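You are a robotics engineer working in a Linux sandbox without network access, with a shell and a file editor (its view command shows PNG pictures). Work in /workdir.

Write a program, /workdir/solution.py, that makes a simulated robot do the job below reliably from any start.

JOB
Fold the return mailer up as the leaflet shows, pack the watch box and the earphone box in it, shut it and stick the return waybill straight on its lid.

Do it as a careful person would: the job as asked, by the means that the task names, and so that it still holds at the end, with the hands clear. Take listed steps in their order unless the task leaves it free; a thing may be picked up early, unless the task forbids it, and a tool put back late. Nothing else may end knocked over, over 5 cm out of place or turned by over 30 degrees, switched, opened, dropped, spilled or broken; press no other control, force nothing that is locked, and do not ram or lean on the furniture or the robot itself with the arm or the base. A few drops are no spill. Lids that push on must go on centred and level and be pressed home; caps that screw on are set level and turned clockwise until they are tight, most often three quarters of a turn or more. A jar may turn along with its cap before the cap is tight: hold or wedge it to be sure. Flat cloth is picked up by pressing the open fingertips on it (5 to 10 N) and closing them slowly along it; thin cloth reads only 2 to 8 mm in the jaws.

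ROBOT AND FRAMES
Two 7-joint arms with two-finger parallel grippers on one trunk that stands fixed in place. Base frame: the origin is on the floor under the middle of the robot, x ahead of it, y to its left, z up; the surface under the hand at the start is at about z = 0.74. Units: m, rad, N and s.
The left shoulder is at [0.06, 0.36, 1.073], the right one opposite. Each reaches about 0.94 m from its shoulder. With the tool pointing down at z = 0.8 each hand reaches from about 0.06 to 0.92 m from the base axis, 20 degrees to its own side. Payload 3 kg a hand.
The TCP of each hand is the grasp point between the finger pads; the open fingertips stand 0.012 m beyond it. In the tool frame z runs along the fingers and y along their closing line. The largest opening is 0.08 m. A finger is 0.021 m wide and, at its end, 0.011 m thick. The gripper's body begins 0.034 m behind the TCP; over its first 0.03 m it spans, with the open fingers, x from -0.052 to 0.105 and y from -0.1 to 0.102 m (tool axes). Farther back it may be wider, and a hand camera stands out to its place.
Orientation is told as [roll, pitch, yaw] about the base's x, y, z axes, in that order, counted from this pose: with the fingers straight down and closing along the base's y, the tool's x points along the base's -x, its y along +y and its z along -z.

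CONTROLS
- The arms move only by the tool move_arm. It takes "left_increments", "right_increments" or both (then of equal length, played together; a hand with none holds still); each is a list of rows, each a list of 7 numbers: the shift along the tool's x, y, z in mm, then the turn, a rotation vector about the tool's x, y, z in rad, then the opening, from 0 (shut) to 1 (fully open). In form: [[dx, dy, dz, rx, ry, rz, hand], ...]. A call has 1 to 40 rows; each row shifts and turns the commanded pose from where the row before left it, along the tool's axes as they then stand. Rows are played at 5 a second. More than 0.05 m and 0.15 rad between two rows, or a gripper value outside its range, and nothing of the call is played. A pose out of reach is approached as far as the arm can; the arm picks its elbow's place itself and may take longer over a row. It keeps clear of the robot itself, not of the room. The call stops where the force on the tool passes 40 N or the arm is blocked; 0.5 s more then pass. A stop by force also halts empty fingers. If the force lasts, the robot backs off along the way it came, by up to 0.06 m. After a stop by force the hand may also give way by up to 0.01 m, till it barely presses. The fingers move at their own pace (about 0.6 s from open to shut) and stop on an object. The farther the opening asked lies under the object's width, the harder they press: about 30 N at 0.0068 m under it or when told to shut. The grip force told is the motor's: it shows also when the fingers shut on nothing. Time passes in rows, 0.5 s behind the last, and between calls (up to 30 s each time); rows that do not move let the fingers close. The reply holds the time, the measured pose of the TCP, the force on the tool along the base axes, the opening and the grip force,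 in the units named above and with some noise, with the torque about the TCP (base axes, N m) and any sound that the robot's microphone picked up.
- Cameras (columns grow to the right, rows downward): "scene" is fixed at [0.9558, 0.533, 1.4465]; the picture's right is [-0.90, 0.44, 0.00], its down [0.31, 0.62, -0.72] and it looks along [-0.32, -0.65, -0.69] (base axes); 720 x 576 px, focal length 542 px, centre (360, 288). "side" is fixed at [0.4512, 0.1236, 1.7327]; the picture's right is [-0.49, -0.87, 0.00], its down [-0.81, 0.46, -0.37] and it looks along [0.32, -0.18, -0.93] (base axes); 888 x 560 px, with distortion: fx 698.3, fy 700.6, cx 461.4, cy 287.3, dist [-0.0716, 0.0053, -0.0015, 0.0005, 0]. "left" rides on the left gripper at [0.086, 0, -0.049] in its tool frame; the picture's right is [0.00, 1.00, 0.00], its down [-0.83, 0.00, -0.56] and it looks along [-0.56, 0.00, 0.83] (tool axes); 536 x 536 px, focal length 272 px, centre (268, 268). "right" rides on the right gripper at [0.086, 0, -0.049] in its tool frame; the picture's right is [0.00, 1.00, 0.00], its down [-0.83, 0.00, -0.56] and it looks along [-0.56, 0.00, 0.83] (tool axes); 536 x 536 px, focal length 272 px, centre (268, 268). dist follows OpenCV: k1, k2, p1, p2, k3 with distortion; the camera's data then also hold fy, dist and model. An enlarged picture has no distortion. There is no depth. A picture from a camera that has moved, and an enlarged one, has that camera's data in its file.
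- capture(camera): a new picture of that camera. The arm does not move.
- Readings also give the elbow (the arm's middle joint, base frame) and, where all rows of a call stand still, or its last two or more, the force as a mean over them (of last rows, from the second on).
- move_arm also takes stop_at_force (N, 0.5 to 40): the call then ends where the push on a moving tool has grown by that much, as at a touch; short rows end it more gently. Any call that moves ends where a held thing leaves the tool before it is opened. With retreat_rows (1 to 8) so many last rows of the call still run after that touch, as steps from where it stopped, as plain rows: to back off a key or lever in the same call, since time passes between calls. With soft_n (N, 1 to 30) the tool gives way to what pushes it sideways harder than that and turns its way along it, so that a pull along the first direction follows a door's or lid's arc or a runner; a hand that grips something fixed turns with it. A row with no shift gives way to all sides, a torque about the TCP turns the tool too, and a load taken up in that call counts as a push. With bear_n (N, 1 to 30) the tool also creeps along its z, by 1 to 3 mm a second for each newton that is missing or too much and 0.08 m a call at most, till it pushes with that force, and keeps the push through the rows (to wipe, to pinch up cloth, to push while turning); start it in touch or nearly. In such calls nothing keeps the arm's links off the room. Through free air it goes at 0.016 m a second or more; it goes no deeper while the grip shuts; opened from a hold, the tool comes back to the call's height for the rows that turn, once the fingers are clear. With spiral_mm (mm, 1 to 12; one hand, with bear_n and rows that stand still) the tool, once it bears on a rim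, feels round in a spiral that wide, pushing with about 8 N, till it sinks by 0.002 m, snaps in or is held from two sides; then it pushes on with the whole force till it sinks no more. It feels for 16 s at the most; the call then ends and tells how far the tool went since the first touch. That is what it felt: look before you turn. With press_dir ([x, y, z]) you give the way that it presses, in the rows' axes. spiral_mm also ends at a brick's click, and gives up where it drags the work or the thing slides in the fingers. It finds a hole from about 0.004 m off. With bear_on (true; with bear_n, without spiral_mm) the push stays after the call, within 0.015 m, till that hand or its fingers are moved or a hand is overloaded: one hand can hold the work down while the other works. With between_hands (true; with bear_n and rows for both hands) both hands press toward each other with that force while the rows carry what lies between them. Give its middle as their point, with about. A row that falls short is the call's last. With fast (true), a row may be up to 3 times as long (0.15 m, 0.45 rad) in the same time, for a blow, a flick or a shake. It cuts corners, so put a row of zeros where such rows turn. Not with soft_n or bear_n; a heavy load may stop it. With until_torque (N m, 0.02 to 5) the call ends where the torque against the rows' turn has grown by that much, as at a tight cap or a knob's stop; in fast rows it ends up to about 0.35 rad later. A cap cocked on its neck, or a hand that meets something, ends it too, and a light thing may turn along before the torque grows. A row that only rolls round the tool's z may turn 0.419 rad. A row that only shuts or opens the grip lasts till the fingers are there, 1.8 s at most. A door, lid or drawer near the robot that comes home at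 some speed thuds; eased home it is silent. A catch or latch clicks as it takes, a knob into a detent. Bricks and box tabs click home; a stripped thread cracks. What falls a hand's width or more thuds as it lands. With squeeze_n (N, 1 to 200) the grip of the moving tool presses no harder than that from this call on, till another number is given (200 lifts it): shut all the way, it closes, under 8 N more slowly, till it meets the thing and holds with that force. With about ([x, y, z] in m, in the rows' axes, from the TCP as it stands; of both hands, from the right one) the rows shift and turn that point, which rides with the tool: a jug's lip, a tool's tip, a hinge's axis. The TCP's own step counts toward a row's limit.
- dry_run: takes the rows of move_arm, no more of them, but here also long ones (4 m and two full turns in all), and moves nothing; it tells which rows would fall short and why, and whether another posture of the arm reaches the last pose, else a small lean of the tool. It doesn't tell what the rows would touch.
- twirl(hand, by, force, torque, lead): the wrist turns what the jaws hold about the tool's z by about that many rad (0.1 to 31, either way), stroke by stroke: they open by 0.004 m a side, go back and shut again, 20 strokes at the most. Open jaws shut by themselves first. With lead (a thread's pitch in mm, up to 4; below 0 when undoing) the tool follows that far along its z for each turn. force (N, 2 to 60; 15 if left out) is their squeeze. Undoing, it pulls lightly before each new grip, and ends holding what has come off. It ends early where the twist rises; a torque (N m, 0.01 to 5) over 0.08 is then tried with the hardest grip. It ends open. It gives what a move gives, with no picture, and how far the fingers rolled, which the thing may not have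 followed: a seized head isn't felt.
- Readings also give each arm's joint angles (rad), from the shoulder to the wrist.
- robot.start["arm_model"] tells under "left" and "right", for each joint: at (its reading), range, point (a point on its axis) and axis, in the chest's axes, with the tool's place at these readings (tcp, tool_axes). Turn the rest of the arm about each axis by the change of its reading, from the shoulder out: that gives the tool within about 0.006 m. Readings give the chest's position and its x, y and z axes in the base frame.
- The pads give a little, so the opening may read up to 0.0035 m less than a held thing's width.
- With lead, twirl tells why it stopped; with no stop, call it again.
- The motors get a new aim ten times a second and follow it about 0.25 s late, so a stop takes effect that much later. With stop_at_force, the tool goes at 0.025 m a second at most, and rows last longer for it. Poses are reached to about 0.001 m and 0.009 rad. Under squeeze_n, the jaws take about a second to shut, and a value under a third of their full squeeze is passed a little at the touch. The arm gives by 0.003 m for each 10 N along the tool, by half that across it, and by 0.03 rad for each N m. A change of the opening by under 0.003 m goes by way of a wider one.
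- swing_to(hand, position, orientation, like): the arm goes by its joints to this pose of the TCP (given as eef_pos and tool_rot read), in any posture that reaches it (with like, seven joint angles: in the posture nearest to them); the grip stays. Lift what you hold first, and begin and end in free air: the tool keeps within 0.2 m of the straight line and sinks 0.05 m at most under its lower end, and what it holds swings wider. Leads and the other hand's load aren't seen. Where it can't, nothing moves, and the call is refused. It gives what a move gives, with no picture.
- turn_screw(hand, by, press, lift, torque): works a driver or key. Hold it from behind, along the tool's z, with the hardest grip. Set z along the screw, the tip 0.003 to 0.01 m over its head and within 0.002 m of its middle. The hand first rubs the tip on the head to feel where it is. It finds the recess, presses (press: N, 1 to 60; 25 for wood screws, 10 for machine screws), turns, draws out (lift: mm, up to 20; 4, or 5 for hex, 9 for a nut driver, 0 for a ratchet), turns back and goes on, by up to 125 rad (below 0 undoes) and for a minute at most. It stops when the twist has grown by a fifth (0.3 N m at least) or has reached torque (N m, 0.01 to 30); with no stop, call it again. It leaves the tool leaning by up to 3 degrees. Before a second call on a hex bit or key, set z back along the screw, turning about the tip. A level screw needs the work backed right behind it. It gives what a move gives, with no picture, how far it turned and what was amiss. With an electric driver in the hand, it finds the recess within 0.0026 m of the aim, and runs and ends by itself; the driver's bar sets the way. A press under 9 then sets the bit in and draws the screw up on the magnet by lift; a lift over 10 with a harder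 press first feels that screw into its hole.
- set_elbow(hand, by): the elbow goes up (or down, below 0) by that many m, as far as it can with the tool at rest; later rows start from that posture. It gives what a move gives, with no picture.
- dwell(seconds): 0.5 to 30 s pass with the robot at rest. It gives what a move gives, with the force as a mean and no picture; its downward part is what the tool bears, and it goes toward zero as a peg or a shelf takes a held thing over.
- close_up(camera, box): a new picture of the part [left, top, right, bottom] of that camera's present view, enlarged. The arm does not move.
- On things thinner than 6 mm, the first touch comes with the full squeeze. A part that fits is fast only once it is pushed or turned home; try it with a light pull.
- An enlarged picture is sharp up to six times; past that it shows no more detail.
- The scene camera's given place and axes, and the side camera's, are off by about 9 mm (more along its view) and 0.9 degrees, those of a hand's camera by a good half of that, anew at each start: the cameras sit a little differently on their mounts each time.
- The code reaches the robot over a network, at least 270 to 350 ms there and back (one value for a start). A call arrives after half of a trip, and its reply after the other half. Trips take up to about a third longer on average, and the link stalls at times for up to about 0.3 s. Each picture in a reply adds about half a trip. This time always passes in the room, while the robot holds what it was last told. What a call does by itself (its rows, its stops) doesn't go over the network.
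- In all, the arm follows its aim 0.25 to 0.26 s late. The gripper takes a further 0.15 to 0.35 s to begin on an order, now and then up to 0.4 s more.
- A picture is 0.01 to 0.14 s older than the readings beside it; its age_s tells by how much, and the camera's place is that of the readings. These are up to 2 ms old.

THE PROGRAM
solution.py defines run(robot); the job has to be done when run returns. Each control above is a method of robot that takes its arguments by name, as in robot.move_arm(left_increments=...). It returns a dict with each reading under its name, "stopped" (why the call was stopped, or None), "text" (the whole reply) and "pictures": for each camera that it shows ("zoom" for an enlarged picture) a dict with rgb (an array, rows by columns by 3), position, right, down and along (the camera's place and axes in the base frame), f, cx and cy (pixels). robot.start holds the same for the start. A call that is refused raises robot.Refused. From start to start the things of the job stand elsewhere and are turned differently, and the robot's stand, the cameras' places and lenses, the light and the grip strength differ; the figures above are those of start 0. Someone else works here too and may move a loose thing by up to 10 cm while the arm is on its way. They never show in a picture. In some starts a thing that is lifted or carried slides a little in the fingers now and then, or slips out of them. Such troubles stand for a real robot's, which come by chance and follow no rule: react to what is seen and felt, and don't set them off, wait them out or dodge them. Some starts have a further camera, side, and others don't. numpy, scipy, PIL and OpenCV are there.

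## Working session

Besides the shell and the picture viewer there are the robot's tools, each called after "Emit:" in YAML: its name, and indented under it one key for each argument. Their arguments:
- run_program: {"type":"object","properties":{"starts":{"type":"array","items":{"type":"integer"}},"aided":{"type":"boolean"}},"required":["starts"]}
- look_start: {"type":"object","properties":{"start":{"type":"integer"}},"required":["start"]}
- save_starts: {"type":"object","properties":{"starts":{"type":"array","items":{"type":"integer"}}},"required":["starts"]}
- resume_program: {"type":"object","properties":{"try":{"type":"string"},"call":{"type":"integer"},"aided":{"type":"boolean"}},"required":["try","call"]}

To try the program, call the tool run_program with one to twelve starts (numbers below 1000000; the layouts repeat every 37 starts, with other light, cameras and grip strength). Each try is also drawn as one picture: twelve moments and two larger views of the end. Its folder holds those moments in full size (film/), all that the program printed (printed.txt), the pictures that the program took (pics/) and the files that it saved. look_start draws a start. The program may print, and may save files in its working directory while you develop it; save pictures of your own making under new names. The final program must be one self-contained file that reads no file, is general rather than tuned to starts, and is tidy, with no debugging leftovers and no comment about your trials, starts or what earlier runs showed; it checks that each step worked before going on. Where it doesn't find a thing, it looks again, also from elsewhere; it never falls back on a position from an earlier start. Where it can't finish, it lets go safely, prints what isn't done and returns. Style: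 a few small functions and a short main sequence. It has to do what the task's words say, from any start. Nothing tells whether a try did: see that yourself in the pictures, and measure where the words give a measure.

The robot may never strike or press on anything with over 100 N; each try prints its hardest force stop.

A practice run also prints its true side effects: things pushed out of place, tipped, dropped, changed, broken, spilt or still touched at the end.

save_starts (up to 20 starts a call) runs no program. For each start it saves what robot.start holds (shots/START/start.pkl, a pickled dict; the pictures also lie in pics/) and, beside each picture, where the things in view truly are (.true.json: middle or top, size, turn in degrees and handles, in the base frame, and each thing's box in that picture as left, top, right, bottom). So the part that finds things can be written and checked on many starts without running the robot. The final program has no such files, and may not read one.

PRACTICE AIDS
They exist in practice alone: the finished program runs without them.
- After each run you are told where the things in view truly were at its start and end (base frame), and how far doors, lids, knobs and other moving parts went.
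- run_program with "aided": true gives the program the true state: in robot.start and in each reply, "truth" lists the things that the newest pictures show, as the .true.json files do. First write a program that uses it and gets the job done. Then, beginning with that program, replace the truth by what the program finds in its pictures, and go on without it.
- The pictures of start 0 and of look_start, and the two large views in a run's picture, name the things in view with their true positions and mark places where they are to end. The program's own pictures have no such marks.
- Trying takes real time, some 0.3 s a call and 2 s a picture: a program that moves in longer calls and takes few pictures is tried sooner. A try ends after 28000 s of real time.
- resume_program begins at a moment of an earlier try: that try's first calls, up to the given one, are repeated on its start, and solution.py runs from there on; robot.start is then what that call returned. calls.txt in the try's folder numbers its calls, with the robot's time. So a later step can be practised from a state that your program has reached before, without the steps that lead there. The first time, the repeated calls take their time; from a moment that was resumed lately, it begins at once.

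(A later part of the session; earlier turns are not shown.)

View /workdir/runs/080_start183/film.png

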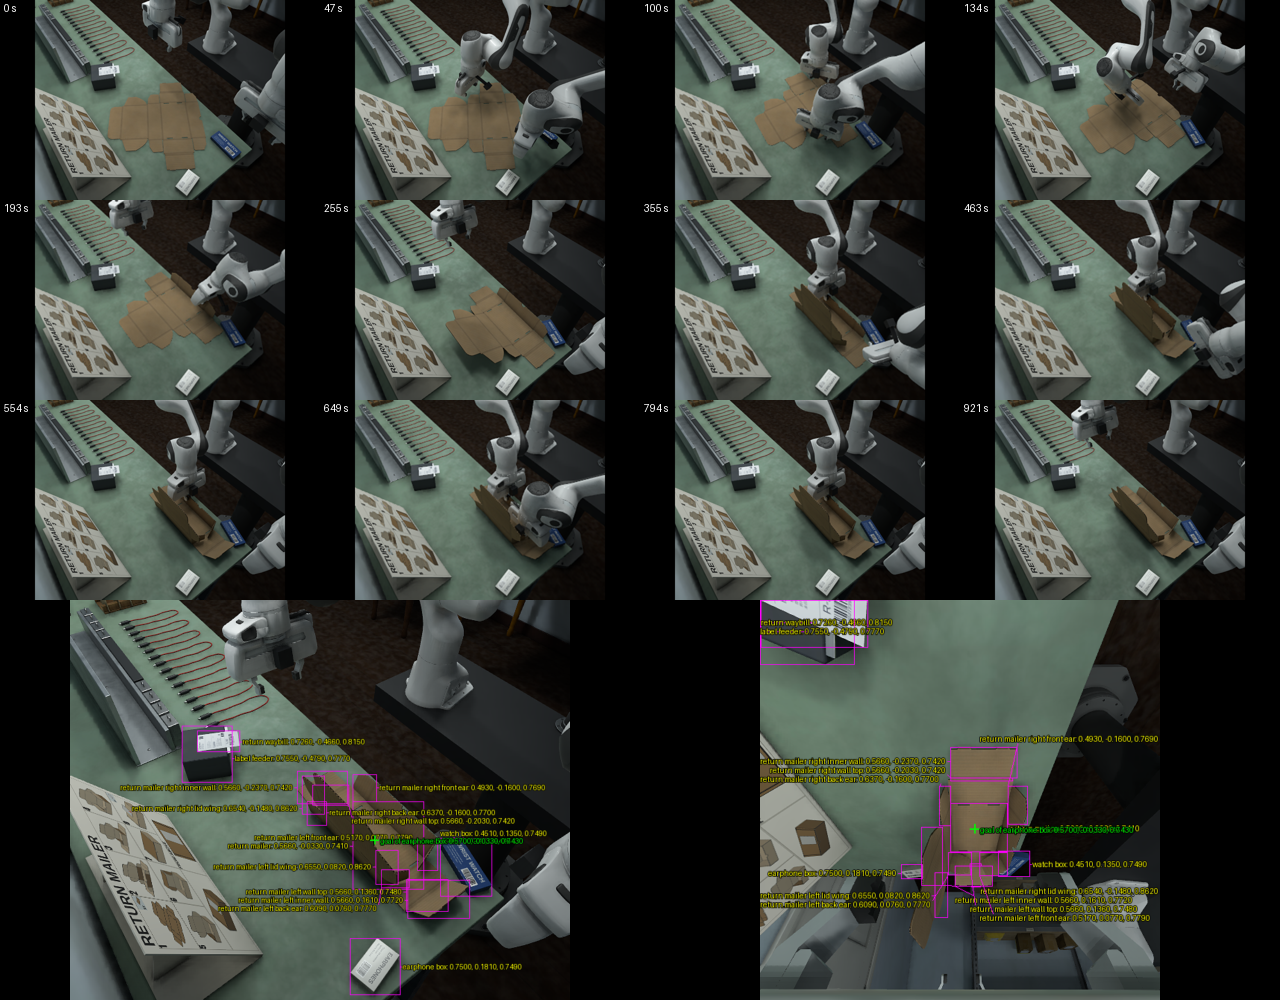

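```bash
cd /workdir && cat solution.py | sed -n 1040,1540p
```

```text
    def cost(side):
        reach = length(bot.arm[side].outward(hold_front(way[0].on(side), 89)[0]))
        return awkwardness(job, -side, pins[side][-2]) + 5 * max(420 - reach, 0) - side * way[-1].y / 10
    side = min(NAME, key=cost)
    place, pin = way[-1].on(side), pins[side]

    def swung(angle):
        position, axes, gap, _ = hold_front(place, 80 + 0.38 * angle, 123 * sin(angle) + 2)
        return position + place.axes @ Y * (123 - 123 * cos(angle)), axes, gap, None
    up, down = [swung(angle) for angle in range(4, 89, 4)] + [stay(3)], [swung(angle) for angle in range(82, 9, -8)]
    bend = [hold_front(place, 82, 12), hold_front(place, 82, 0, 5, 4.5), stay(3, 0)]
    bend += [hold_front(place, angle) for angle in range(90, 126, 7)] + [stay(15), hold_front(place, 80)]
    carry(job, side, way, up + down + bend, 80)
    approach(job, job.mailer, {-side: pin}, 150)
    bot.move({-side: pin})
    bot.move({side: up + down[:5]})
    bot.move({-side: [raised(pin[0], -20, 3), raised(pin[0], 160)]})
    bot.move({side: down[5:] + bend})


def work_way(job, side):
    """The way to a place where the hands reach, and have room for, one side of the mailer."""
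    if side == LEFT:
        x = np.clip(525, job.edge + 75, job.edge + 210)
        return find_way(job, x, (-80 if x > 520 else -50, 80), holder=RIGHT)
    x = np.clip(545, job.edge + 75, job.edge + 240)
    return find_way(job, x, (-100, 90 + 1.5 * (x - 495)), SIDE_ROOM)


def overbend_back_wall(job):
    """Card keeps a good half of a bend that is held, so the back wall is pressed far over to make it stand upright."""
    carry(job, job.held.side if job.held else RIGHT, work_way(job, LEFT))
    let_go(job)
    bot, frame, start = job.bot, find(job, job.mailer, {'front': 68}), job.mailer.state['back']

    def behind(angle, reach=218, off=0, rows=None):
        point = (35, 61.5 + reach * cos(angle) + off * sin(angle), 1.5 + reach * sin(angle) - off * cos(angle))
        lean = np.interp(angle, (40, 110, 132, 150), (-22, 5, 40, 36))
        return frame.pose(point, hand(-90, lean), 0, (10, 0, 12), rows)
    press = press_down(frame.on(LEFT), 210, 0, hand(0, -12))
    over = [raised(behind(start - 5, 262), 90), behind(start - 5, 262), behind(start - 3, 238), behind(start + 3, 226)]
    over += [behind(angle) for angle in np.linspace(start + 8, 125, 18)]
    flat = [behind(angle, reach, 2, 3) for angle, reach in ((131, 190), (135, 150), (139, 110), (142, 80), (146, 58))]
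    away = [behind(146, 58, 2, 2), behind(138, 60, 6), behind(125, 120, 15), behind(110, 200, 15),
            behind(100, 230, 15), behind(80, 290)]
    approach(job, job.mailer, {LEFT: press, RIGHT: over + flat + away}, 230)
    bot.move({LEFT: press})
    bot.move({RIGHT: over + flat})
    bot.move({RIGHT: [behind(160, 54, 2, 6), stay(3)]})
    bot.wait(10)
    bot.move({RIGHT: away})
    bot.move({LEFT: [raised(press[0], 130)]})


def lifting(frame, side):
    """How the other hand lifts the mailer for work on a side. It leans back while no locked wall stiffens the base."""
    return [hold_front(frame.on(-side), *step) for step in (((70, 0), (58, 100)) if side == LEFT else ((89, 130),))]


def fold_ears(job, side):
    """Hook the back ear from under the wing, then push both ears in with the back of a finger."""
    way = work_way(job, side)
    carry(job, -side, way, lifting(way[-1], side))
    hold(job, -side, lifting(job.mailer.frame, side))
    bot, frame = job.bot, find(job, job.mailer).on(side)

    def around(angle, reach, off):
        return np.array([100 + reach * cos(angle) + off * sin(angle), 61.5 - reach * sin(angle) + off * cos(angle), 0])

    def front(angle, out=0):
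        return frame.pose(around(angle, 42, 11) * [1, -1, 1] + (out, 0, 38), hand(-90, -10, -10), 80, (0, 45, 12))

    def hook(angle, out=0, back=6):
        azimuth, lean, tilt, gap, reach = (np.interp(angle, (-35, 0, 90), values) for values in (
            (255, 215, 145), (35, 52, 46), (-5, 3, 15), (80, 80, 51), (50, 50, 40)))
        return frame.pose(around(angle, reach, 3) + (out, back, 45), hand(azimuth, lean, tilt), gap, (0, gap / 2, 8))

    def back(angle, out=0):
        sunk, azimuth = (np.interp(angle, (60, 150), values) for values in ((0, 6), (-74, -86)))
        return frame.pose(around(angle, 42, 11) + (out, sunk, 37), hand(azimuth, -28), 80, (0, 45, 12))

    bot.visit(side, [raised(hook(-35, 45, 14), 50), hook(-35, 20, 14), hook(-35, 0, 14)]
              + [hook(angle) for angle in range(-30, 91, 10)] + [stay(4)]
              + [hook(angle) for angle in range(75, 20, -15)] + [hook(25, 30), raised(hook(25, 75, -60), 60)], 90)
    bot.visit(side, [raised(front(-22), 50)] + [front(angle) for angle in range(-22, 159, 10)] + [stay(8)]
              + [front(angle) for angle in range(145, 60, -10)] + [front(60, 45)], 100)
    bot.visit(side, [raised(back(25, 45), 35), back(25, 30)]
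              + [back(angle) for angle in range(25, 156, 10)] + [stay(25)]
              + [back(angle) for angle in range(145, 80, -10)] + [back(85, 45), raised(back(75, 110), 55)], 60)


def raise_side_wall(job, side):
    """The other hand lifts the mailer by its front wall so that a finger gets under the side flap."""
    hold(job, -side, lifting(job.mailer.frame, side))
    bot, frame = job.bot, find(job, job.mailer).on(side)

    def under(angle, out=0, up=0, rows=None):
        slope = max(angle, 42)
        edge = np.array([103.3 + 130 * cos(angle) + 1.5 * sin(angle), -5, 1.5 + 130 * sin(angle) - 1.5 * cos(angle)])
        axes = hand(180 - 25 * max(angle - 30, 0) / 60, 48)
        return frame.pose(edge - 20 * np.array([cos(slope), 0, sin(slope)]) + (out, 0, up), axes, 0, (10, 0, 12), rows)
    if side == LEFT:
        reach = [under(28, 60), under(28, 15, rows=5)]
        lower = [(66, 50, under(28, rows=4)), (74, 0, under(28, rows=8)), (89, 0, under(32, rows=4))]
    else:
        reach = [under(0, 50, 110), under(0, 0, 112, 5)]
        lower = [(89, 120 * (1 - angle / 48), under(angle, 0, 120 * (1 - angle / 48), 3)) for angle in range(0, 49, 12)]
    fold = [under(angle) for angle in range(36 if side == LEFT else 52, 95, 4)] + [stay(4)]
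    fold += [under(angle) for angle in range(85, 35, -9)] + [under(40, 35, 20)]
    bot.go({side: reach + fold}, 100)
    bot.move({-side: lifting(job.held, side) + [stay(2)]}, step=14)
    bot.move({side: reach})
    bot.move({-side: [hold_front(job.held, angle, up, pose[3]) for angle, up, pose in lower],
              side: [pose for *_, pose in lower]})
    bot.move({side: fold})
    bot.clicks = 0


def nudge_back_wall(job, frame, angle=89):
    """Jolts let the back wall sink open: set it upright again."""
    def behind(angle, reach=222, rows=None):
        point = (62, 63 + reach * cos(angle), 1.5 + reach * sin(angle))
        return frame.pose(point, hand(-90, -15 * (reach > 250), -15), 0, (10, 0, 12), rows)
    job.bot.visit(frame.side, [behind(58, 300), behind(58), behind(72, rows=4), behind(angle, rows=12), stay(3),
                               behind(angle - 8, rows=6), behind(angle - 10, 290)], 285)


def roll_side_wall(job, side):
    """One finger wraps the flap over and down, the other backs the outer wall."""
    if job.bot.clicks:
        return
    hold(job, -side)
    bot, frame, state = job.bot, find(job, job.mailer).on(side), job.mailer.state
    if side == LEFT:
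        nudge_back_wall(job, frame)

    def finger(x, z, gap, tilt, rows=None):
        return frame.pose((x, -4, z), hand(-90, -6, tilt), gap, (0, gap / 2, 12), rows)
    upright = [finger(x, z, 10, -22) for x, z in ((250, 100), (246, 74), (226, 58))]
    upright += [finger(116 + 108 * cos(angle), 1.5 + 108 * sin(angle), np.interp(angle, (48, 72), (10, 45)), -20)
                for angle in range(30, 91, 6)]
    over = [finger(x, z, 45, tilt, 2) for x, z, tilt in (
        (104, 108, -17), (92, 104, -20), (80, 98, -23), (72, 88, -25), (67, 76, -25))]
    curled = [finger(*step, 4) for step in (
        (150, 120, 80, -42), (112, 92, 80, -42), (92, 97, 72, -42), (76, 92, 60, -38), (67, 76, 45, -25))]
    down = [finger(*step, 3) for step in (
        (66, 64, 45, -22), (67, 52, 42, -16), (73, 40, 35, -10), (82, 32, 26, -6), (89, 30, 18, -3))]
    path = curled if state.get(('inner', side), 0) > 35 else upright + over
    bot.visit(side, path + [stay(2)] + down + [stay(2), astride(frame, 30, 4, 18)], 110)
    state.update({('outer', side): 50, ('top', side): 46, ('inner', side): 60})
    seat_tabs(bot, frame)


def astride(frame, z, rows, gap=0, x=0, y=0):
    """The pose whose jaws lie about a side wall."""
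    return frame.pose((100 + x, y - 4, z), hand(-90), gap, rows=rows)


def seat_tabs(bot, frame):
    """Squeeze the double wall flat, loosen the grip and rub the palm on it till its tabs click into the base."""
    at, side = partial(astride, frame), frame.side
    for z in (10, 10, 8, 8, 7):
        with suppress(Trouble):
            if not bot.clicks:
                bot.move({side: [at(30, 4), stay(9)]})
                gap = bot.width(side) - 0.6
                bot.move({side: [stay(4, gap + 4.5), stay(6, gap), at(z + 2, 8, gap), stay(4)]})
            if not bot.clicks:
                rub = [at(z, 3, gap, x, y) for x, y in ((1.5, 0), (-1.5, 0), (0, 3), (0, -3), (0, 0))]
                bot.move({side: rub + [stay(4)]})
    bot.move({side: [at(24, 3, 12), stay(4, 30), at(30, 3, 30), at(80, None, 30), at(125, None, 30, 80), stay(5)]})


def locked(job, side):
    """Whether a side wall has clicked home; its folds are then fixed."""
    if job.bot.clicks:
        folds = {'outer': 90, 'top': 79, 'inner': 101, 'front ear': 90, 'back ear': 90}
        job.mailer.state.update({(fold, side): angle for fold, angle in folds.items()}, back=84)
        job.mailer.rigid |= {(fold, side) for fold in folds}
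    return job.bot.clicks > 0


def make_room(job, box):
    """Take the tray to where the hands can get at its lid, and where the left arm passes that on its way to a box."""
    x, shoulder = np.clip(505, job.edge + 55, job.edge + 185), job.bot.arm[LEFT].points[1]
    lane = np.interp(x + 95, (shoulder[0], box.frame.x), (shoulder[1], box.frame.y))
    carry(job, LEFT, find_way(job, x, (-150, np.clip(lane - 270, -135, 40 - 4.5 * (x - 505))), rim(oblong(380, 300))))
    let_go(job)


def drop_path(frame, layer):
    """The first box goes on the base and the second across it, with the hand tilted clear of the lid."""
    point, azimuth, tilt = (((0, 5, 31), -90, 0), ((0, -7, 69), 180, -25))[layer]
    *onward, drop = [frame.pose(at, hand(azimuth, 0, tilt * part), 0, (0, 0, 9))
                     for at, part in (((-280, -5, 65), 0), ((-190, -35, 110), 0.6), ((0, -22, 110), 1), (point, 1))]
    return onward + [raised(drop, 15, 5), raised(drop, 0, 4), stay(2)]


def fetch_path(job, box):
    """Down on a box with the left hand, up and out beside the tray; the hand faces the way that suits it better."""
    def path(azimuth):
        around = place.pose((0, 0, 7), hand(azimuth), 80, rows=6)
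        x, y, _ = job.mailer.frame.local(around[0])
        beside = job.mailer.frame.point((min(x, -280), y, 70))
        lifted = [(position, around[1], 0, 6) for position in (around[0] + 50 * Z, beside)]
        return [raised(around, 70), around, stay(4, 0)] + lifted + drop_path(job.mailer.frame, job.boxes.index(box))

    def cost(path):
        return awkwardness(job, LEFT, path[1]) / 100 - job.bot.best_posture(LEFT, path)[0]
    place = find(job, box)
    return min(path(0), path(180), key=cost)


def draw_nearer(job, box, waypoint):
    """Draw a box toward the shoulder under the fingertips if it lies too far out for a grip; tells whether it did."""
    position, axes, _, _ = waypoint
    out = job.bot.arm[LEFT].outward(position)
    excess = max(length(out) - 760, beyond_back(job, position + HAND_OUTLINE @ axes.T) - 5)
    if excess > 0:
        top = Frame(*position[:2], 0, z=TABLE + box.size[2])
        path = press_down(top, 0, 0, hand(np.degrees(np.arctan2(out[1], out[0])), 35), 20)
        near = path[-2][0] - out / out[0] * (excess + 15)
        path += [straight(near, 15), straight(near + 80 * Z, 6)]
        approach(job, box, {LEFT: path}, 270)
        job.bot.move({LEFT: path})
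    return excess > 0


def pack(job, box):
    """Fetch a box with the left hand and set it in the tray."""
    if packed(job, box):
        return
    make_room(job, box)
    bot, path = job.bot, fetch_path(job, box)
    if draw_nearer(job, box, path[1]):
        path = fetch_path(job, box)
    approach(job, box, {LEFT: path}, 270)
    bot.move({LEFT: path[:3]})
    if abs(bot.width(LEFT) - box.size[1]) > 6:
        raise Trouble(f'the {box.name} is not in the jaws')
    job.load[LEFT] = [path[3], (path[1][0] + 2 * Z, None, 0, 6), stay(4, 80)]
    bot.move({LEFT: path[3:5]})
    path = bring(job, LEFT, partial(drop_path, layer=job.boxes.index(box)), 70)
    bot.move({LEFT: path}, step=30)
    job.load.clear()
    bot.escape(LEFT, [stay(4, box.size[1] + 8), straight(path[2][0], 6)])
    bot.move({LEFT: [straight(job.mailer.frame.point((-60, -90, 200)))]})


def seen_at(job, thing, frame, turns):
    """A copy of a thing where the hands' cameras show it against the card near a frame, or None."""
    copy = Thing(thing.name, (thing.colour[0], 'card', 'table'), thing.size, z=frame.origin[2] - TABLE)
    copy.put(frame)
    match = Match(job.eyes.near(), copy)
    match.settle((60, 60), turns, 6)
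    return copy if match.agreement() > 0.3 else None


def within(thing, frame, half_size):
    return (abs(frame.local(thing.solids()[0])[:, :2]) < half_size).all()


def packed(job, box):
    """Whether a box lies in the tray."""
    frame = find(job, job.mailer)
    inside = seen_at(job, box, frame.moved((0, 0, 3 + 18 * job.boxes.index(box))), range(-90, 90, 15))
    if inside and within(inside, frame, (105, 70)):
        box.state = inside.state
    return 'z' in box.state


def lid_frame(frame, pitch=-4):
    """Origin on the lid's crease, z up the lid, which is pitched from upright toward the front."""
    return frame.moved((0, 66, 64.3), pitch)


def fold_tuck(job):
    """Pinch the tuck flap from above and turn it down toward the front."""
    hold(job, LEFT)
    frame = find(job, job.mailer)

    def pinch(angle, gap=0, out=0, rows=None):
        return lid_frame(frame).moved((0, 0, 120), angle).pose((55, 0, 36 + out), hand(180, 50), gap, rows=rows)
    path = [pinch(0, 60, 50), pinch(0, 60, 0, 4), stay(4, 0)]
    path += [pinch(angle) for angle in range(8, 97, 8)] + [stay(8)] + [pinch(angle) for angle in range(88, 47, -8)]
    job.bot.visit(RIGHT, path + [stay(3, 40), pinch(48, 40, 50)], 285)


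def fold_wing(job, side):
    """One finger wraps the wing over, the other backs the lid; a squeeze makes the fold stay."""
    hold(job, -side, inset=60 * (side == LEFT))
    frame = find(job, job.mailer).on(side)

    def finger(x, y, gap, tilt, rows=None):
        return lid_frame(frame).pose((92 + x, y, 68), hand(180, 72, tilt), gap, (0, -gap / 2, 12), rows)
    over = [finger(*step, 2) for step in (
        (44, 14, 45, 17), (43, 0, 45, 17), (40, -11, 45, 20), (33, -23, 45, 23), (24, -31, 48, 25),
        (12, -36, 48, 25), (0, -37, 47, 22), (-12, -35, 42, 16), (-24, -28, 33, 10), (-30, -18, 22, 5))]
    flat = [finger(-31, -4.5, 6, 0, 4), stay(20, 0)]
    job.bot.visit(side, [finger(95, 28, 45, 17), finger(44, 28, 45, 17, 4)] + over + flat, 250)
    job.bot.move({side: [finger(-31, -10, 17, 0, 3)] + over[:4:-1] + [finger(60, -40, 60, 20, 6)]})


def shut_lid(job):
    """With a finger on the lid and one on the tuck flap, bend the flap in and lead it down behind the front wall."""
    let_go(job)
    bot, side = job.bot, nearer_hand(find(job, job.mailer))
    frame = job.mailer.frame.on(side)

    def tips(pitch, bend, back, front):
        lid = lid_frame(frame.moved((0, -min(pitch / 3, 5), 0)), pitch)
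        tuck = lid.moved((0, 0, 120), bend)
        return frame.local(lid.point((0, 1.5, 120 - back))), frame.local(tuck.point((0, 1.5, front)))

    def span(pitch, bend, back, rows):
        behind, ahead = tips(pitch, bend, back, 32)
        _, y, z = behind - ahead
        return frame.pose((behind + ahead) / 2, hand(0, 0, np.degrees(np.arctan2(z, y))), np.hypot(y, z), rows=rows)

    def push(pitch, rows):
        return frame.pose(tips(pitch, 90, 42, 0)[0], hand(0), 80, (0, -40, 12), rows)
    catch = span(6, 50, 13, 10)
    catch = [(catch[0] - 55 * catch[1][:, 2], *catch[1:]), catch, stay(2)]
    bend = [span(*step, 4) for step in ((7, 66, 20), (8, 85, 30), (9, 102, 38), (10, 114, 42))] + [stay(2)]
    lead = [span(pitch, 114, 42, 2) for pitch in range(14, 70, 5)] + [stay(2)]
    home = [push(70, 8), push(80, 5), push(90, 8), push(94, 4), stay(4)]
    approach(job, job.mailer, {side: catch + bend + lead + home}, 245)
    bot.move({side: catch + bend})
    bot.move({side: lead})
    bot.move({side: home})
    bot.move({side: [raised(home[2], 15, 5), raised(home[2], 100)]})


def scoop(place, azimuth, angle, gap, rows=None, out=0, slope=SLOPE):
    """The pose whose lower finger bears the waybill's end, turned up by an angle about its first bend."""
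    axes = hand(azimuth, 0, (90 - slope) * cos(azimuth)) @ turn(Y, 50)
    lower_pad = (0, -np.sign(axes[2, 1]) * gap / 2, -2)
    return place.pose((0, -20 - 31 * cos(angle) - out, 31 * sin(angle)), axes, gap, lower_pad, rows)


def peel_path(label, azimuth):
    """Get a finger under the waybill's jutting end, turn that up, pinch it and peel."""
    label = label.moved((0, 0, FEEDER))
    at = partial(scoop, label, azimuth)
    reach = [raised(at(0, 44, out=25), 30), at(-10, 44, 3, 25), at(-10, 44, 4)]
    lift = [at(angle, 42 - 0.44 * angle, 2) for angle in np.linspace(0, SLOPE, 5)]
    peel = [scoop(label.moved((0, -25, up)), azimuth, SLOPE, 0, rows) for up, rows in ((50, 10), (170, 6))]
    return reach + lift + [at(SLOPE, 0, 6), stay(4)] + peel


def lay_path(frame, azimuth, amend=(np.zeros(3), np.eye(3))):
    """Lay the waybill down far end first, slide out and shut again; amended for how it sits in the jaws."""
    def held(angle, up, gap=0, rows=2, out=0):
        place = frame.moved((0, 77.5 - 4 * (1 - angle / (SLOPE + 6)) - 71 * cos(angle), 66 + 71 * sin(angle) + up))
        position, axes, _, _ = scoop(place, azimuth, SLOPE, gap, out=out, slope=min(45 + angle / 2, SLOPE))
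        return position + axes @ amend[0], axes @ amend[1], gap, rows
    down = [held(SLOPE + 6, 45), held(SLOPE + 6, 0, rows=6)] + [held(angle, 3) for angle in np.linspace(SLOPE, 0, 8)]
    away = [held(0, 3, 14, 4), stay(4), held(0, 5, 14, 3, 8), held(0, 5, 14, 10, 45), held(0, 80, 24, 5, 70)]
    return down + [stay(3)] + away + [stay(6, 0)]


def pin_path(frame, azimuth):
    """The left hand's way to press on the waybill's far half, leaning clear of the right hand."""
    gap, points = 80 * (azimuth == 0), ((-190, 95, 130), (-18, 26, 78), (-18, 26, 61))
    return [frame.pose(point, hand(125, -50), gap, (10, -0.56 * gap, 12), 8) for point in points] + [stay(3)]


def inspect_waybill(job):
    """Show the held waybill to the other hand's camera; gives the amendment for its lay path."""
    def swung(angle):
        return {'x': 51 * sin(angle), 'y': 51 * cos(angle) - 2, 'yaw': -angle}
    bot, axes = job.bot, turn(X, 30) @ hand(180)
    x, y, z = bot.aim[LEFT][0] - (35, 190, 125)
    bot.go({RIGHT: [(np.array([x, y, z]), axes, 0, None)]}, 200)
    label = Pinched(job.waybill, Frame(x, y, 0, z=z, pitch=-60), **swung(50))
    meant, match = label.frame, Match([view for view in job.eyes.look() if view.camera == NAME[LEFT]], label)
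    label.state.update(min(map(swung, range(-10, 91, 10)), key=match.cost))
    match.fit(POSE, (4, 2.5, 1.5, 1))
    if match.agreement() < 0.5:
        if Match(job.eyes.views, job.waybill).agreement() > 0.6:
            job.load.clear()
            raise Trouble('the waybill has stayed on the feeder')
        label.put(meant)
    bot.move({RIGHT: [straight(np.array([x + 30, y - 140, z + 55]))]})
    tool, back = label.jaws.axes.T @ axes, meant.axes @ label.frame.axes.T
    return (meant.origin - back @ label.frame.origin) @ tool, tool.T @ back @ tool


def peel_waybill(job):
    """Take the waybill off the feeder with the right hand; gives the azimuth at which that holds it."""
    bot, frame, label = job.bot, find(job, job.mailer), find(job, job.waybill)
    azimuth = max((0, 180), key=lambda way: min(bot.best_posture(RIGHT, path)[0]
                                                for path in (peel_path(label, way), lay_path(frame, way))))
    peel = peel_path(label, azimuth)
    approach(job, job.waybill, {RIGHT: peel}, 150)
    bot.move({RIGHT: peel[:-2]})
    job.load[RIGHT] = peel[:-3:-1] + peel[-4::-1]
    bot.move({RIGHT: peel[-2:]})
    return azimuth


def lay_waybill(job, azimuth):
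    """Lay the held waybill on the lid. The other hand pins it while the glued finger slides out."""
    bot, lay = job.bot, bring(job, RIGHT, partial(lay_path, azimuth=azimuth, amend=inspect_waybill(job)), 190)
    bot.move({RIGHT: lay[:-6]})
    way_back = job.load.pop(RIGHT)
    with suppress(Trouble):
        bot.visit(LEFT, pin_path(job.mailer.frame, azimuth), 150)
    bot.escape(RIGHT, lay[-6:])
    bot.escape(LEFT, [straight(bot.aim[LEFT][0] + up * Z + left * Y, 4) for up, left in ((20, 0), (100, 100))])
    job.load[RIGHT] = way_back


def stick_waybill(job):
    """Peel the waybill off and lay it on the lid; lay it again if it has come away with the finger."""
    if on_lid(job):
        return
    azimuth = peel_waybill(job)
    for _ in range(3):
        lay_waybill(job, azimuth)
        if on_lid(job):
            job.load.clear()
            return
    raise Trouble('the waybill does not stay on the lid')


def on_lid(job):
    """The waybill as the pictures show it on the lid, or None."""
    return seen_at(job, job.waybill, find(job, job.mailer).moved((0, 0, 66)), range(-30, 31, 10))


def stuck(job):
    """Whether the waybill lies straight on the lid."""
    label, lid = on_lid(job), job.mailer.frame
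    return bool(label) and abs(wrap(label.frame.yaw - lid.yaw)) < 8 and within(label, lid, (95, 68))


def press_waybill(job):
    """Dab along the waybill with the fingertips."""
    lid = find(job, job.mailer).moved((0, 1.5, 66))
    dabs = [lid.pose((0, y, z), hand(0), 0, rows=rows) for y in (20, 40, 0, -20, -40)
            for z, rows in ((14 + 16 * (y == -40), 2), (-4.5, 4), (-4.5, 2), (14, 2))]
    path = [raised(dabs[0], 40)] + dabs + [raised(dabs[-1], 80)]
    approach(job, job.mailer, {RIGHT: path}, 150)
    job.bot.move({RIGHT: path})


def folded(folds, share=0.75):
    """A check that the pictures show some folds near the angles at which they should rest."""
    def check(job):
        find(job, job.mailer, folds)
        return all(job.mailer.state[fold] > share * angle for fold, angle in folds.items() if angle)
    return check


def steps(job):
    """Each step of the job as its name, its action and the check that it has worked."""
    yield 'finding the things', survey, None
    yield 'raising the front wall', raise_front_wall, folded({'front': 46})
    yield 'creasing the back wall', raise_back_wall, folded({'back': 32})
    yield 'raising the back wall', overbend_back_wall, folded({'back': 80, 'lid': 0})
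    for side, name in NAME.items():
        ears = {('front ear', side): 80, ('back ear', side): 80}
        yield f'folding the {name} ears', partial(fold_ears, side=side), folded(ears)
        yield f'raising the {name} wall', partial(raise_side_wall, side=side), folded({('outer', side): 42}, 0.6)
        yield f'locking the {name} wall', partial(roll_side_wall, side=side), partial(locked, side=side)
    for box in job.boxes:
        yield f'packing the {box.name}', partial(pack, box=box), partial(packed, box=box)
    yield 'folding the tuck flap', fold_tuck, folded({'tuck': 47})
    for side in (RIGHT, LEFT):
        yield f'folding the {NAME[side]} wing', partial(fold_wing, side=side), folded({('wing', side): 100})
    yield 'shutting the lid', shut_lid, folded({'lid': 90, 'tuck': 88}, 0.9)
    yield 'laying the waybill on the lid', stick_waybill, on_lid
    yield 'pressing the waybill on', press_waybill, stuck


def attempt(job, name, action, check):
    """Do a step till its check says that it has worked, four times at the most."""
    for _ in range(4):
        try:
            action(job)
            if not check or check(job):
                return True
            print(f'{name}: it has not worked')
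        except Trouble as trouble:
            print(f'{name}: {trouble}')
            back_off(job)
    return False


def run(robot):
    job = Job(robot)
    todo = list(steps(job))
    while todo and attempt(job, *todo[0]):
        todo.pop(0)
    back_off(job)
    with suppress(Trouble):
        park(job)
    if todo:
        print('Not done:', ', '.join(name for name, _, _ in todo))
```

View /tmp/s.png

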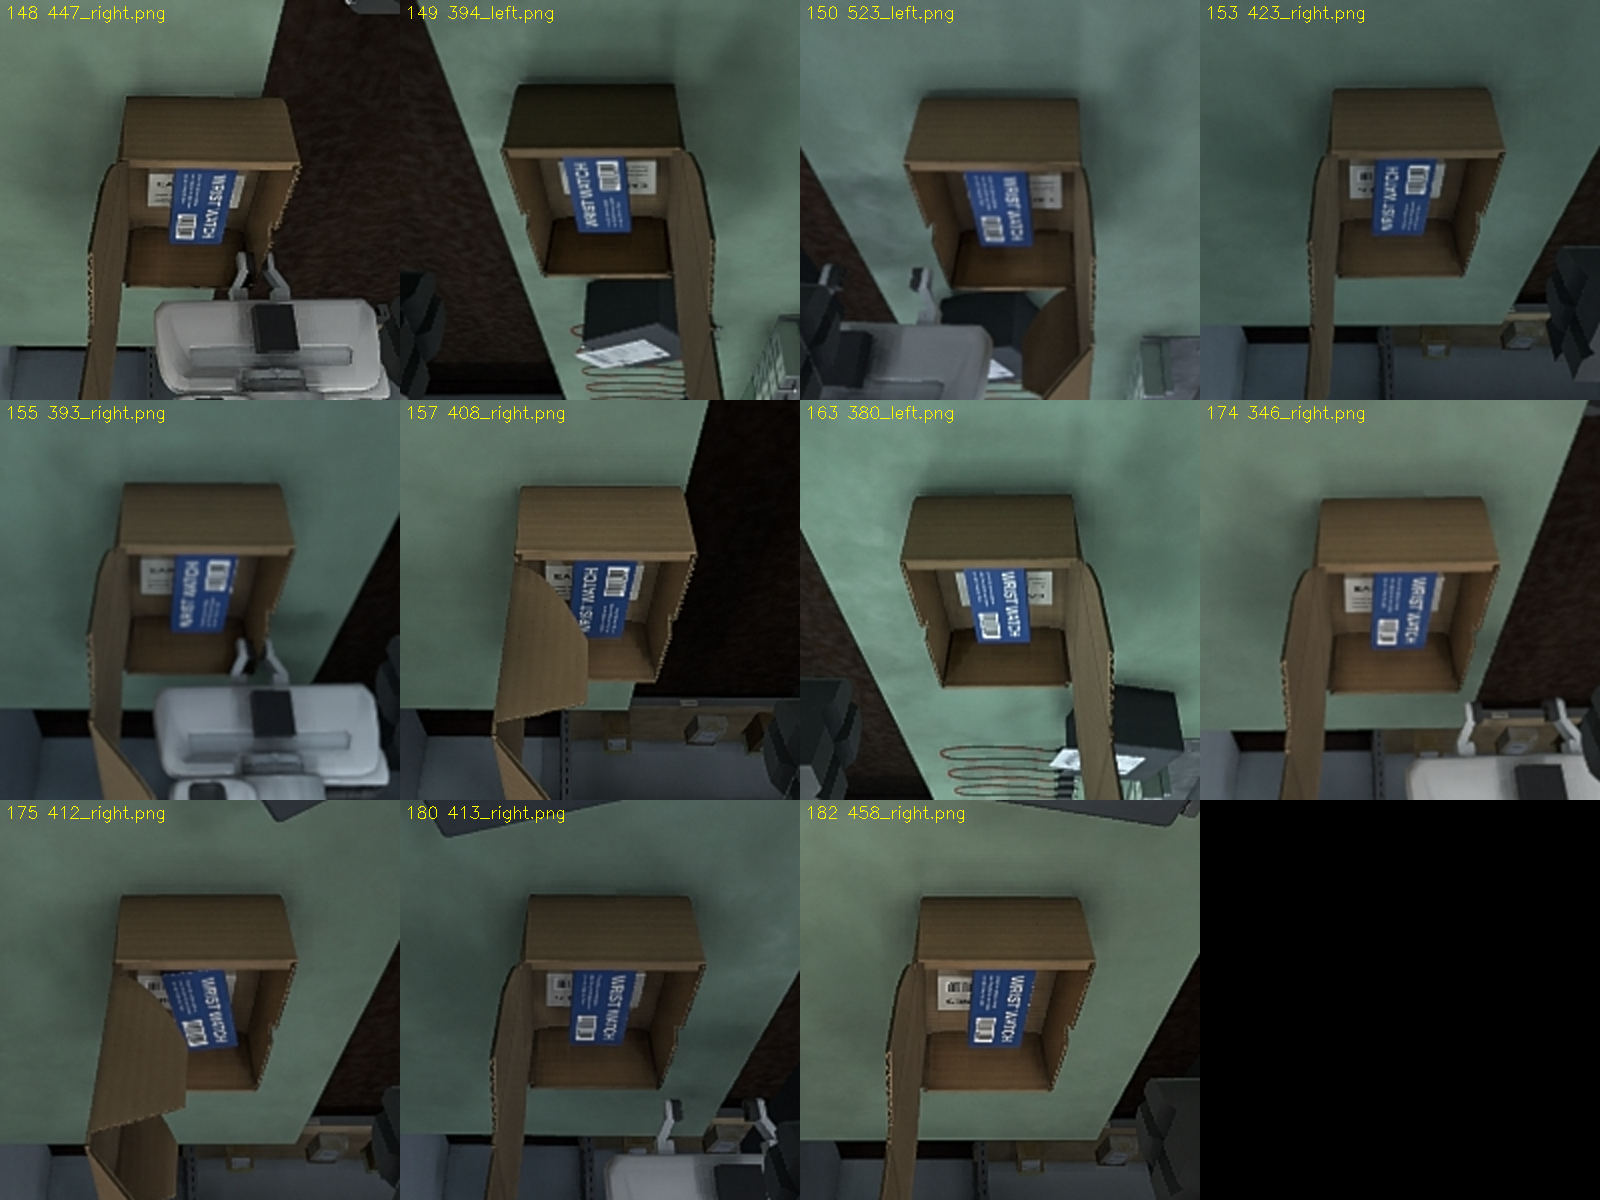

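```bash
cd /workdir && cat dev/sheet.py | head -30; python3 dev/sheet.py runs/080_start183 /tmp/a.png 4 480 136 137 138 139 149 150 151 152 155 156 157 158 179 180 181 182 || python3 dev/sheet.py 080_start183 /tmp/a.png 4 480 136 137 138 139 149 150 151 152 155 156 157 158 179 180 181 182
```

```text
import sys,cv2,numpy as np,glob
run=sys.argv[1]; out=sys.argv[2]; cols=int(sys.argv[3]); size=int(sys.argv[4]); ims=[]
for n in sys.argv[5:]:
    f=glob.glob(f'/workdir/runs/{run}/pics/{n}_*.png') or glob.glob(f'/workdir/runs/{run}/film/{n}*.png'); im=cv2.imread(f[0]); h,w=im.shape[:2]; k=size/max(h,w)
    im=cv2.resize(im,None,fx=k,fy=k,interpolation=cv2.INTER_AREA); c=np.zeros((size,size,3),np.uint8); c[:im.shape[0],:im.shape[1]]=im[:size,:size]; cv2.putText(c,f[0].split('/')[-1],(5,18),0,.55,(0,255,255),1); ims.append(c)
while len(ims)%cols: ims.append(ims[0]*0)
cv2.imwrite(out,np.vstack([np.hstack(ims[i:i+cols]) for i in range(0,len(ims),cols)]))Traceback (most recent call last):
  File "/workdir/dev/sheet.py", line 4, in <module>
    f=glob.glob(f'/workdir/runs/{run}/pics/{n}_*.png') or glob.glob(f'/workdir/runs/{run}/film/{n}*.png'); im=cv2.imread(f[0]); h,w=im.shape[:2]; k=size/max(h,w)
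                                                                                                                         ~^^^
IndexError: list index out of range
```

View /tmp/a.png

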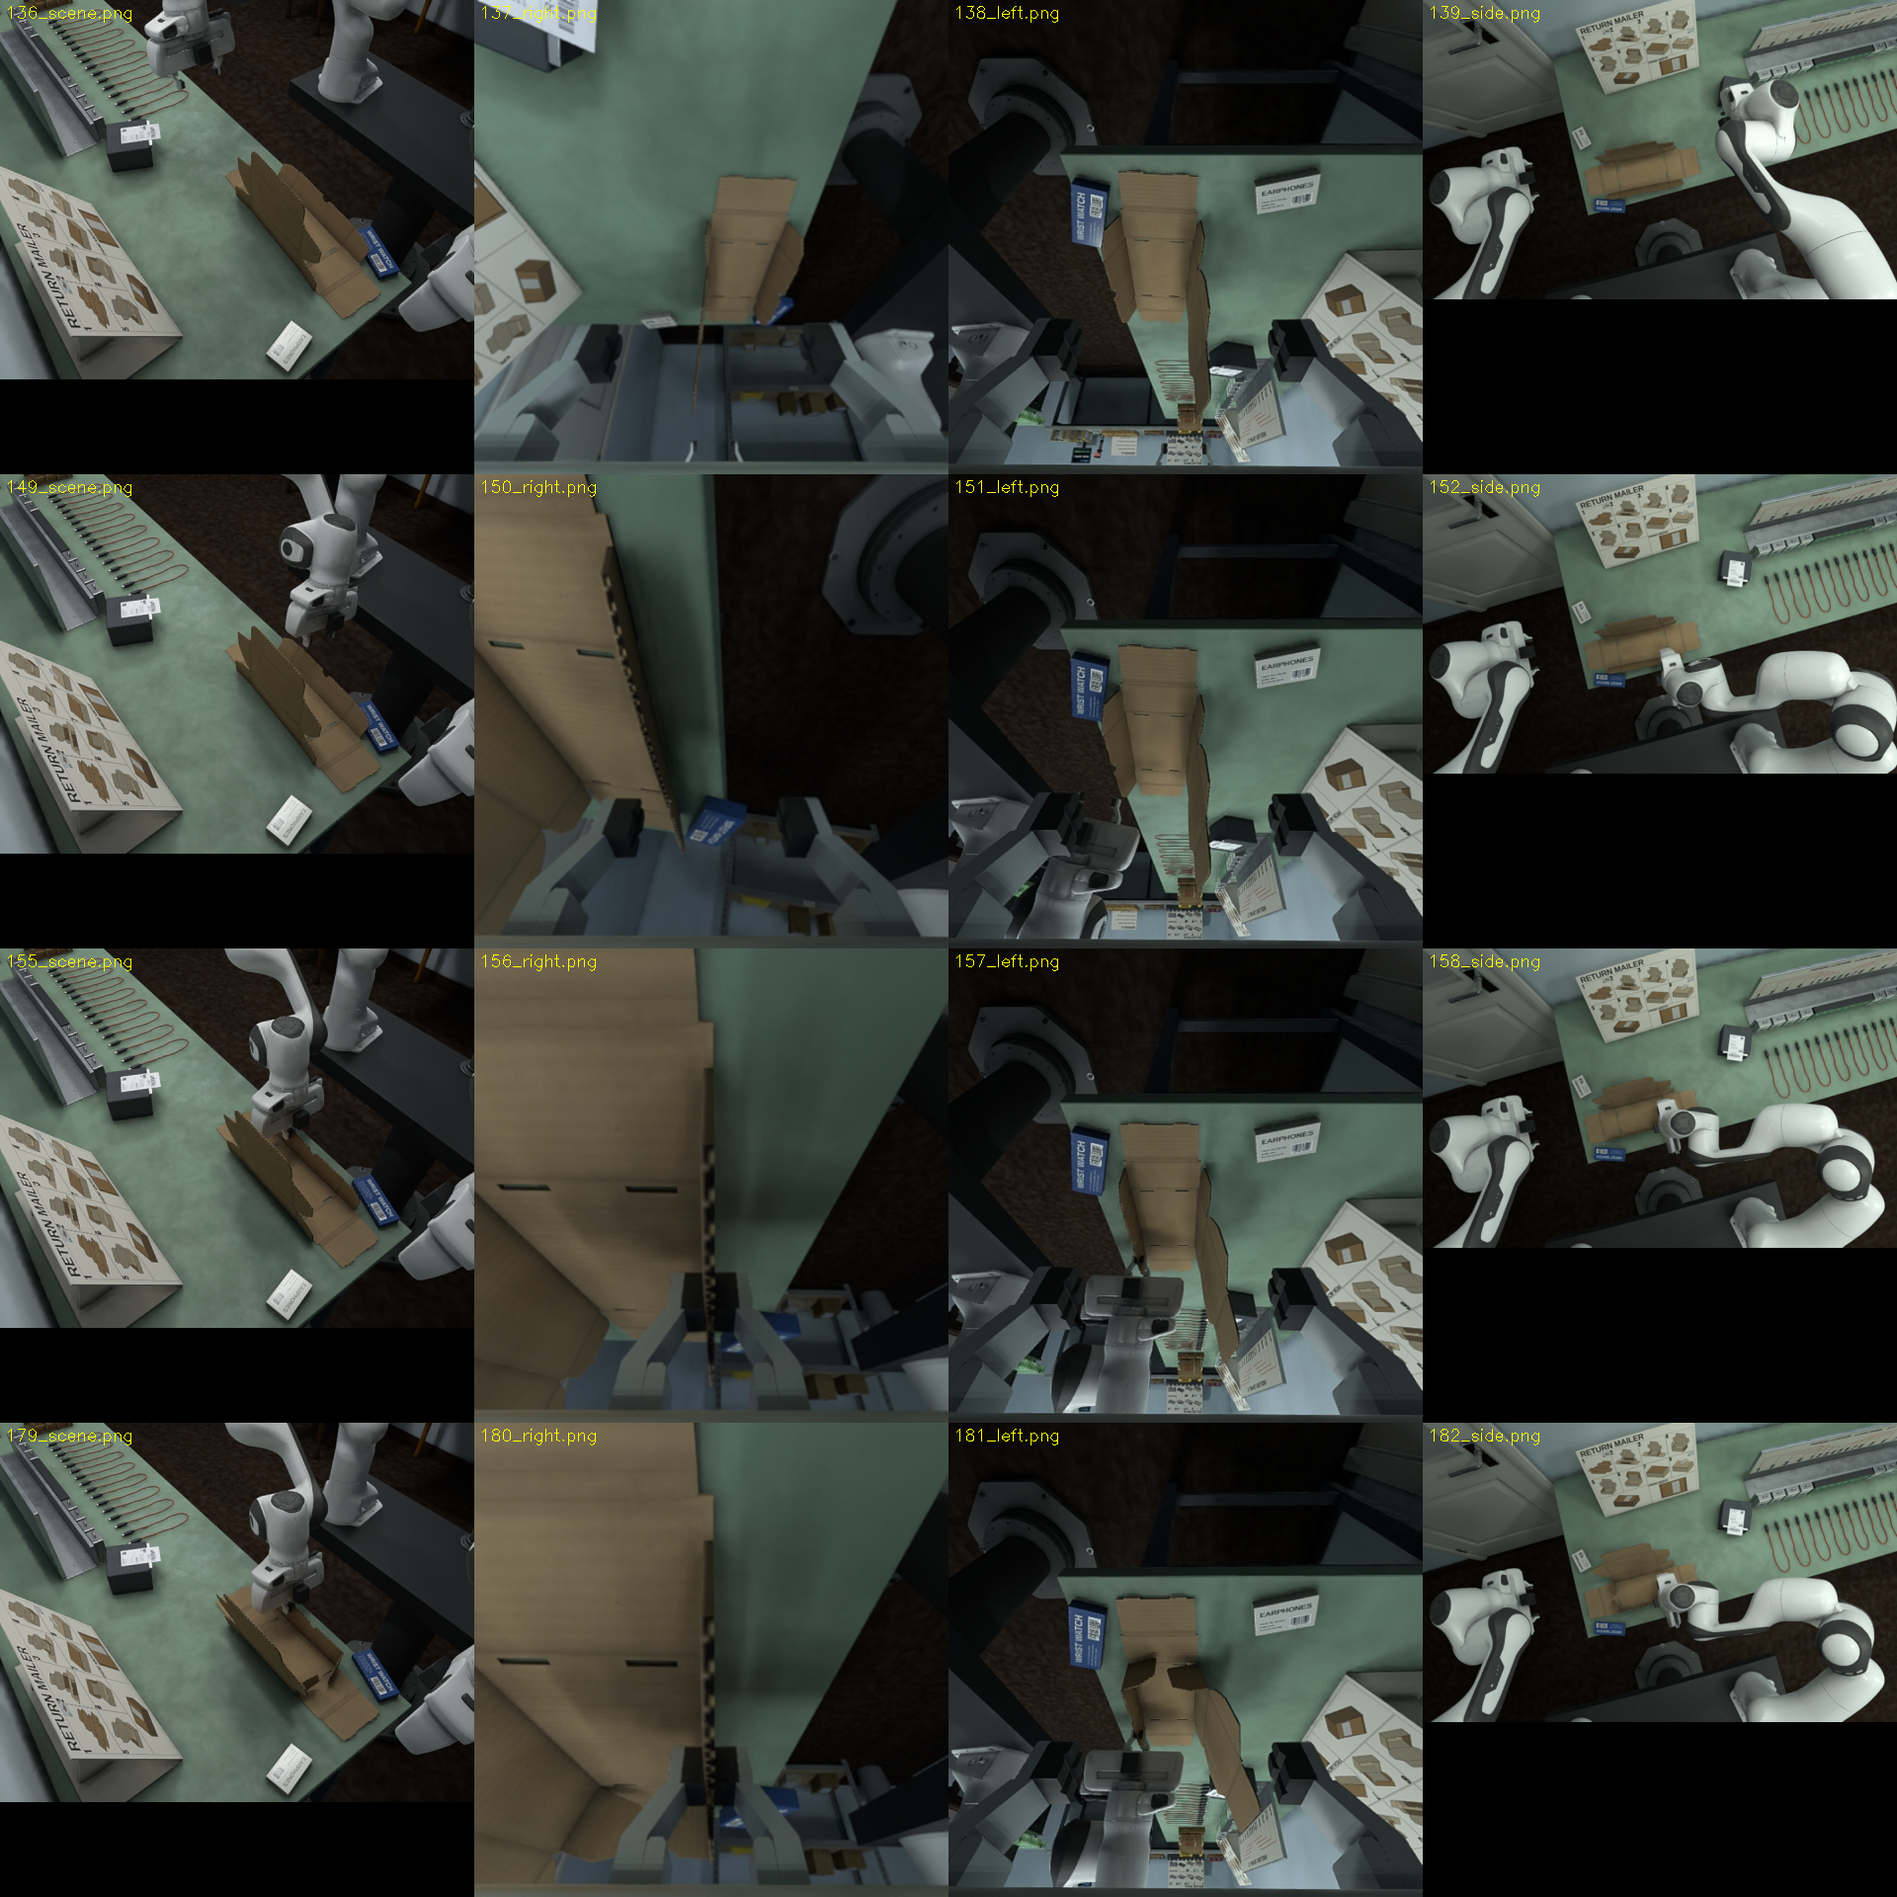

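```bash
cd /workdir && python3 dev/sheet.py 080_start183 /tmp/a.png 4 480 190 191 192 193 226 227 228 229 262 264 07_ 08_
```

```text
(no output)
```

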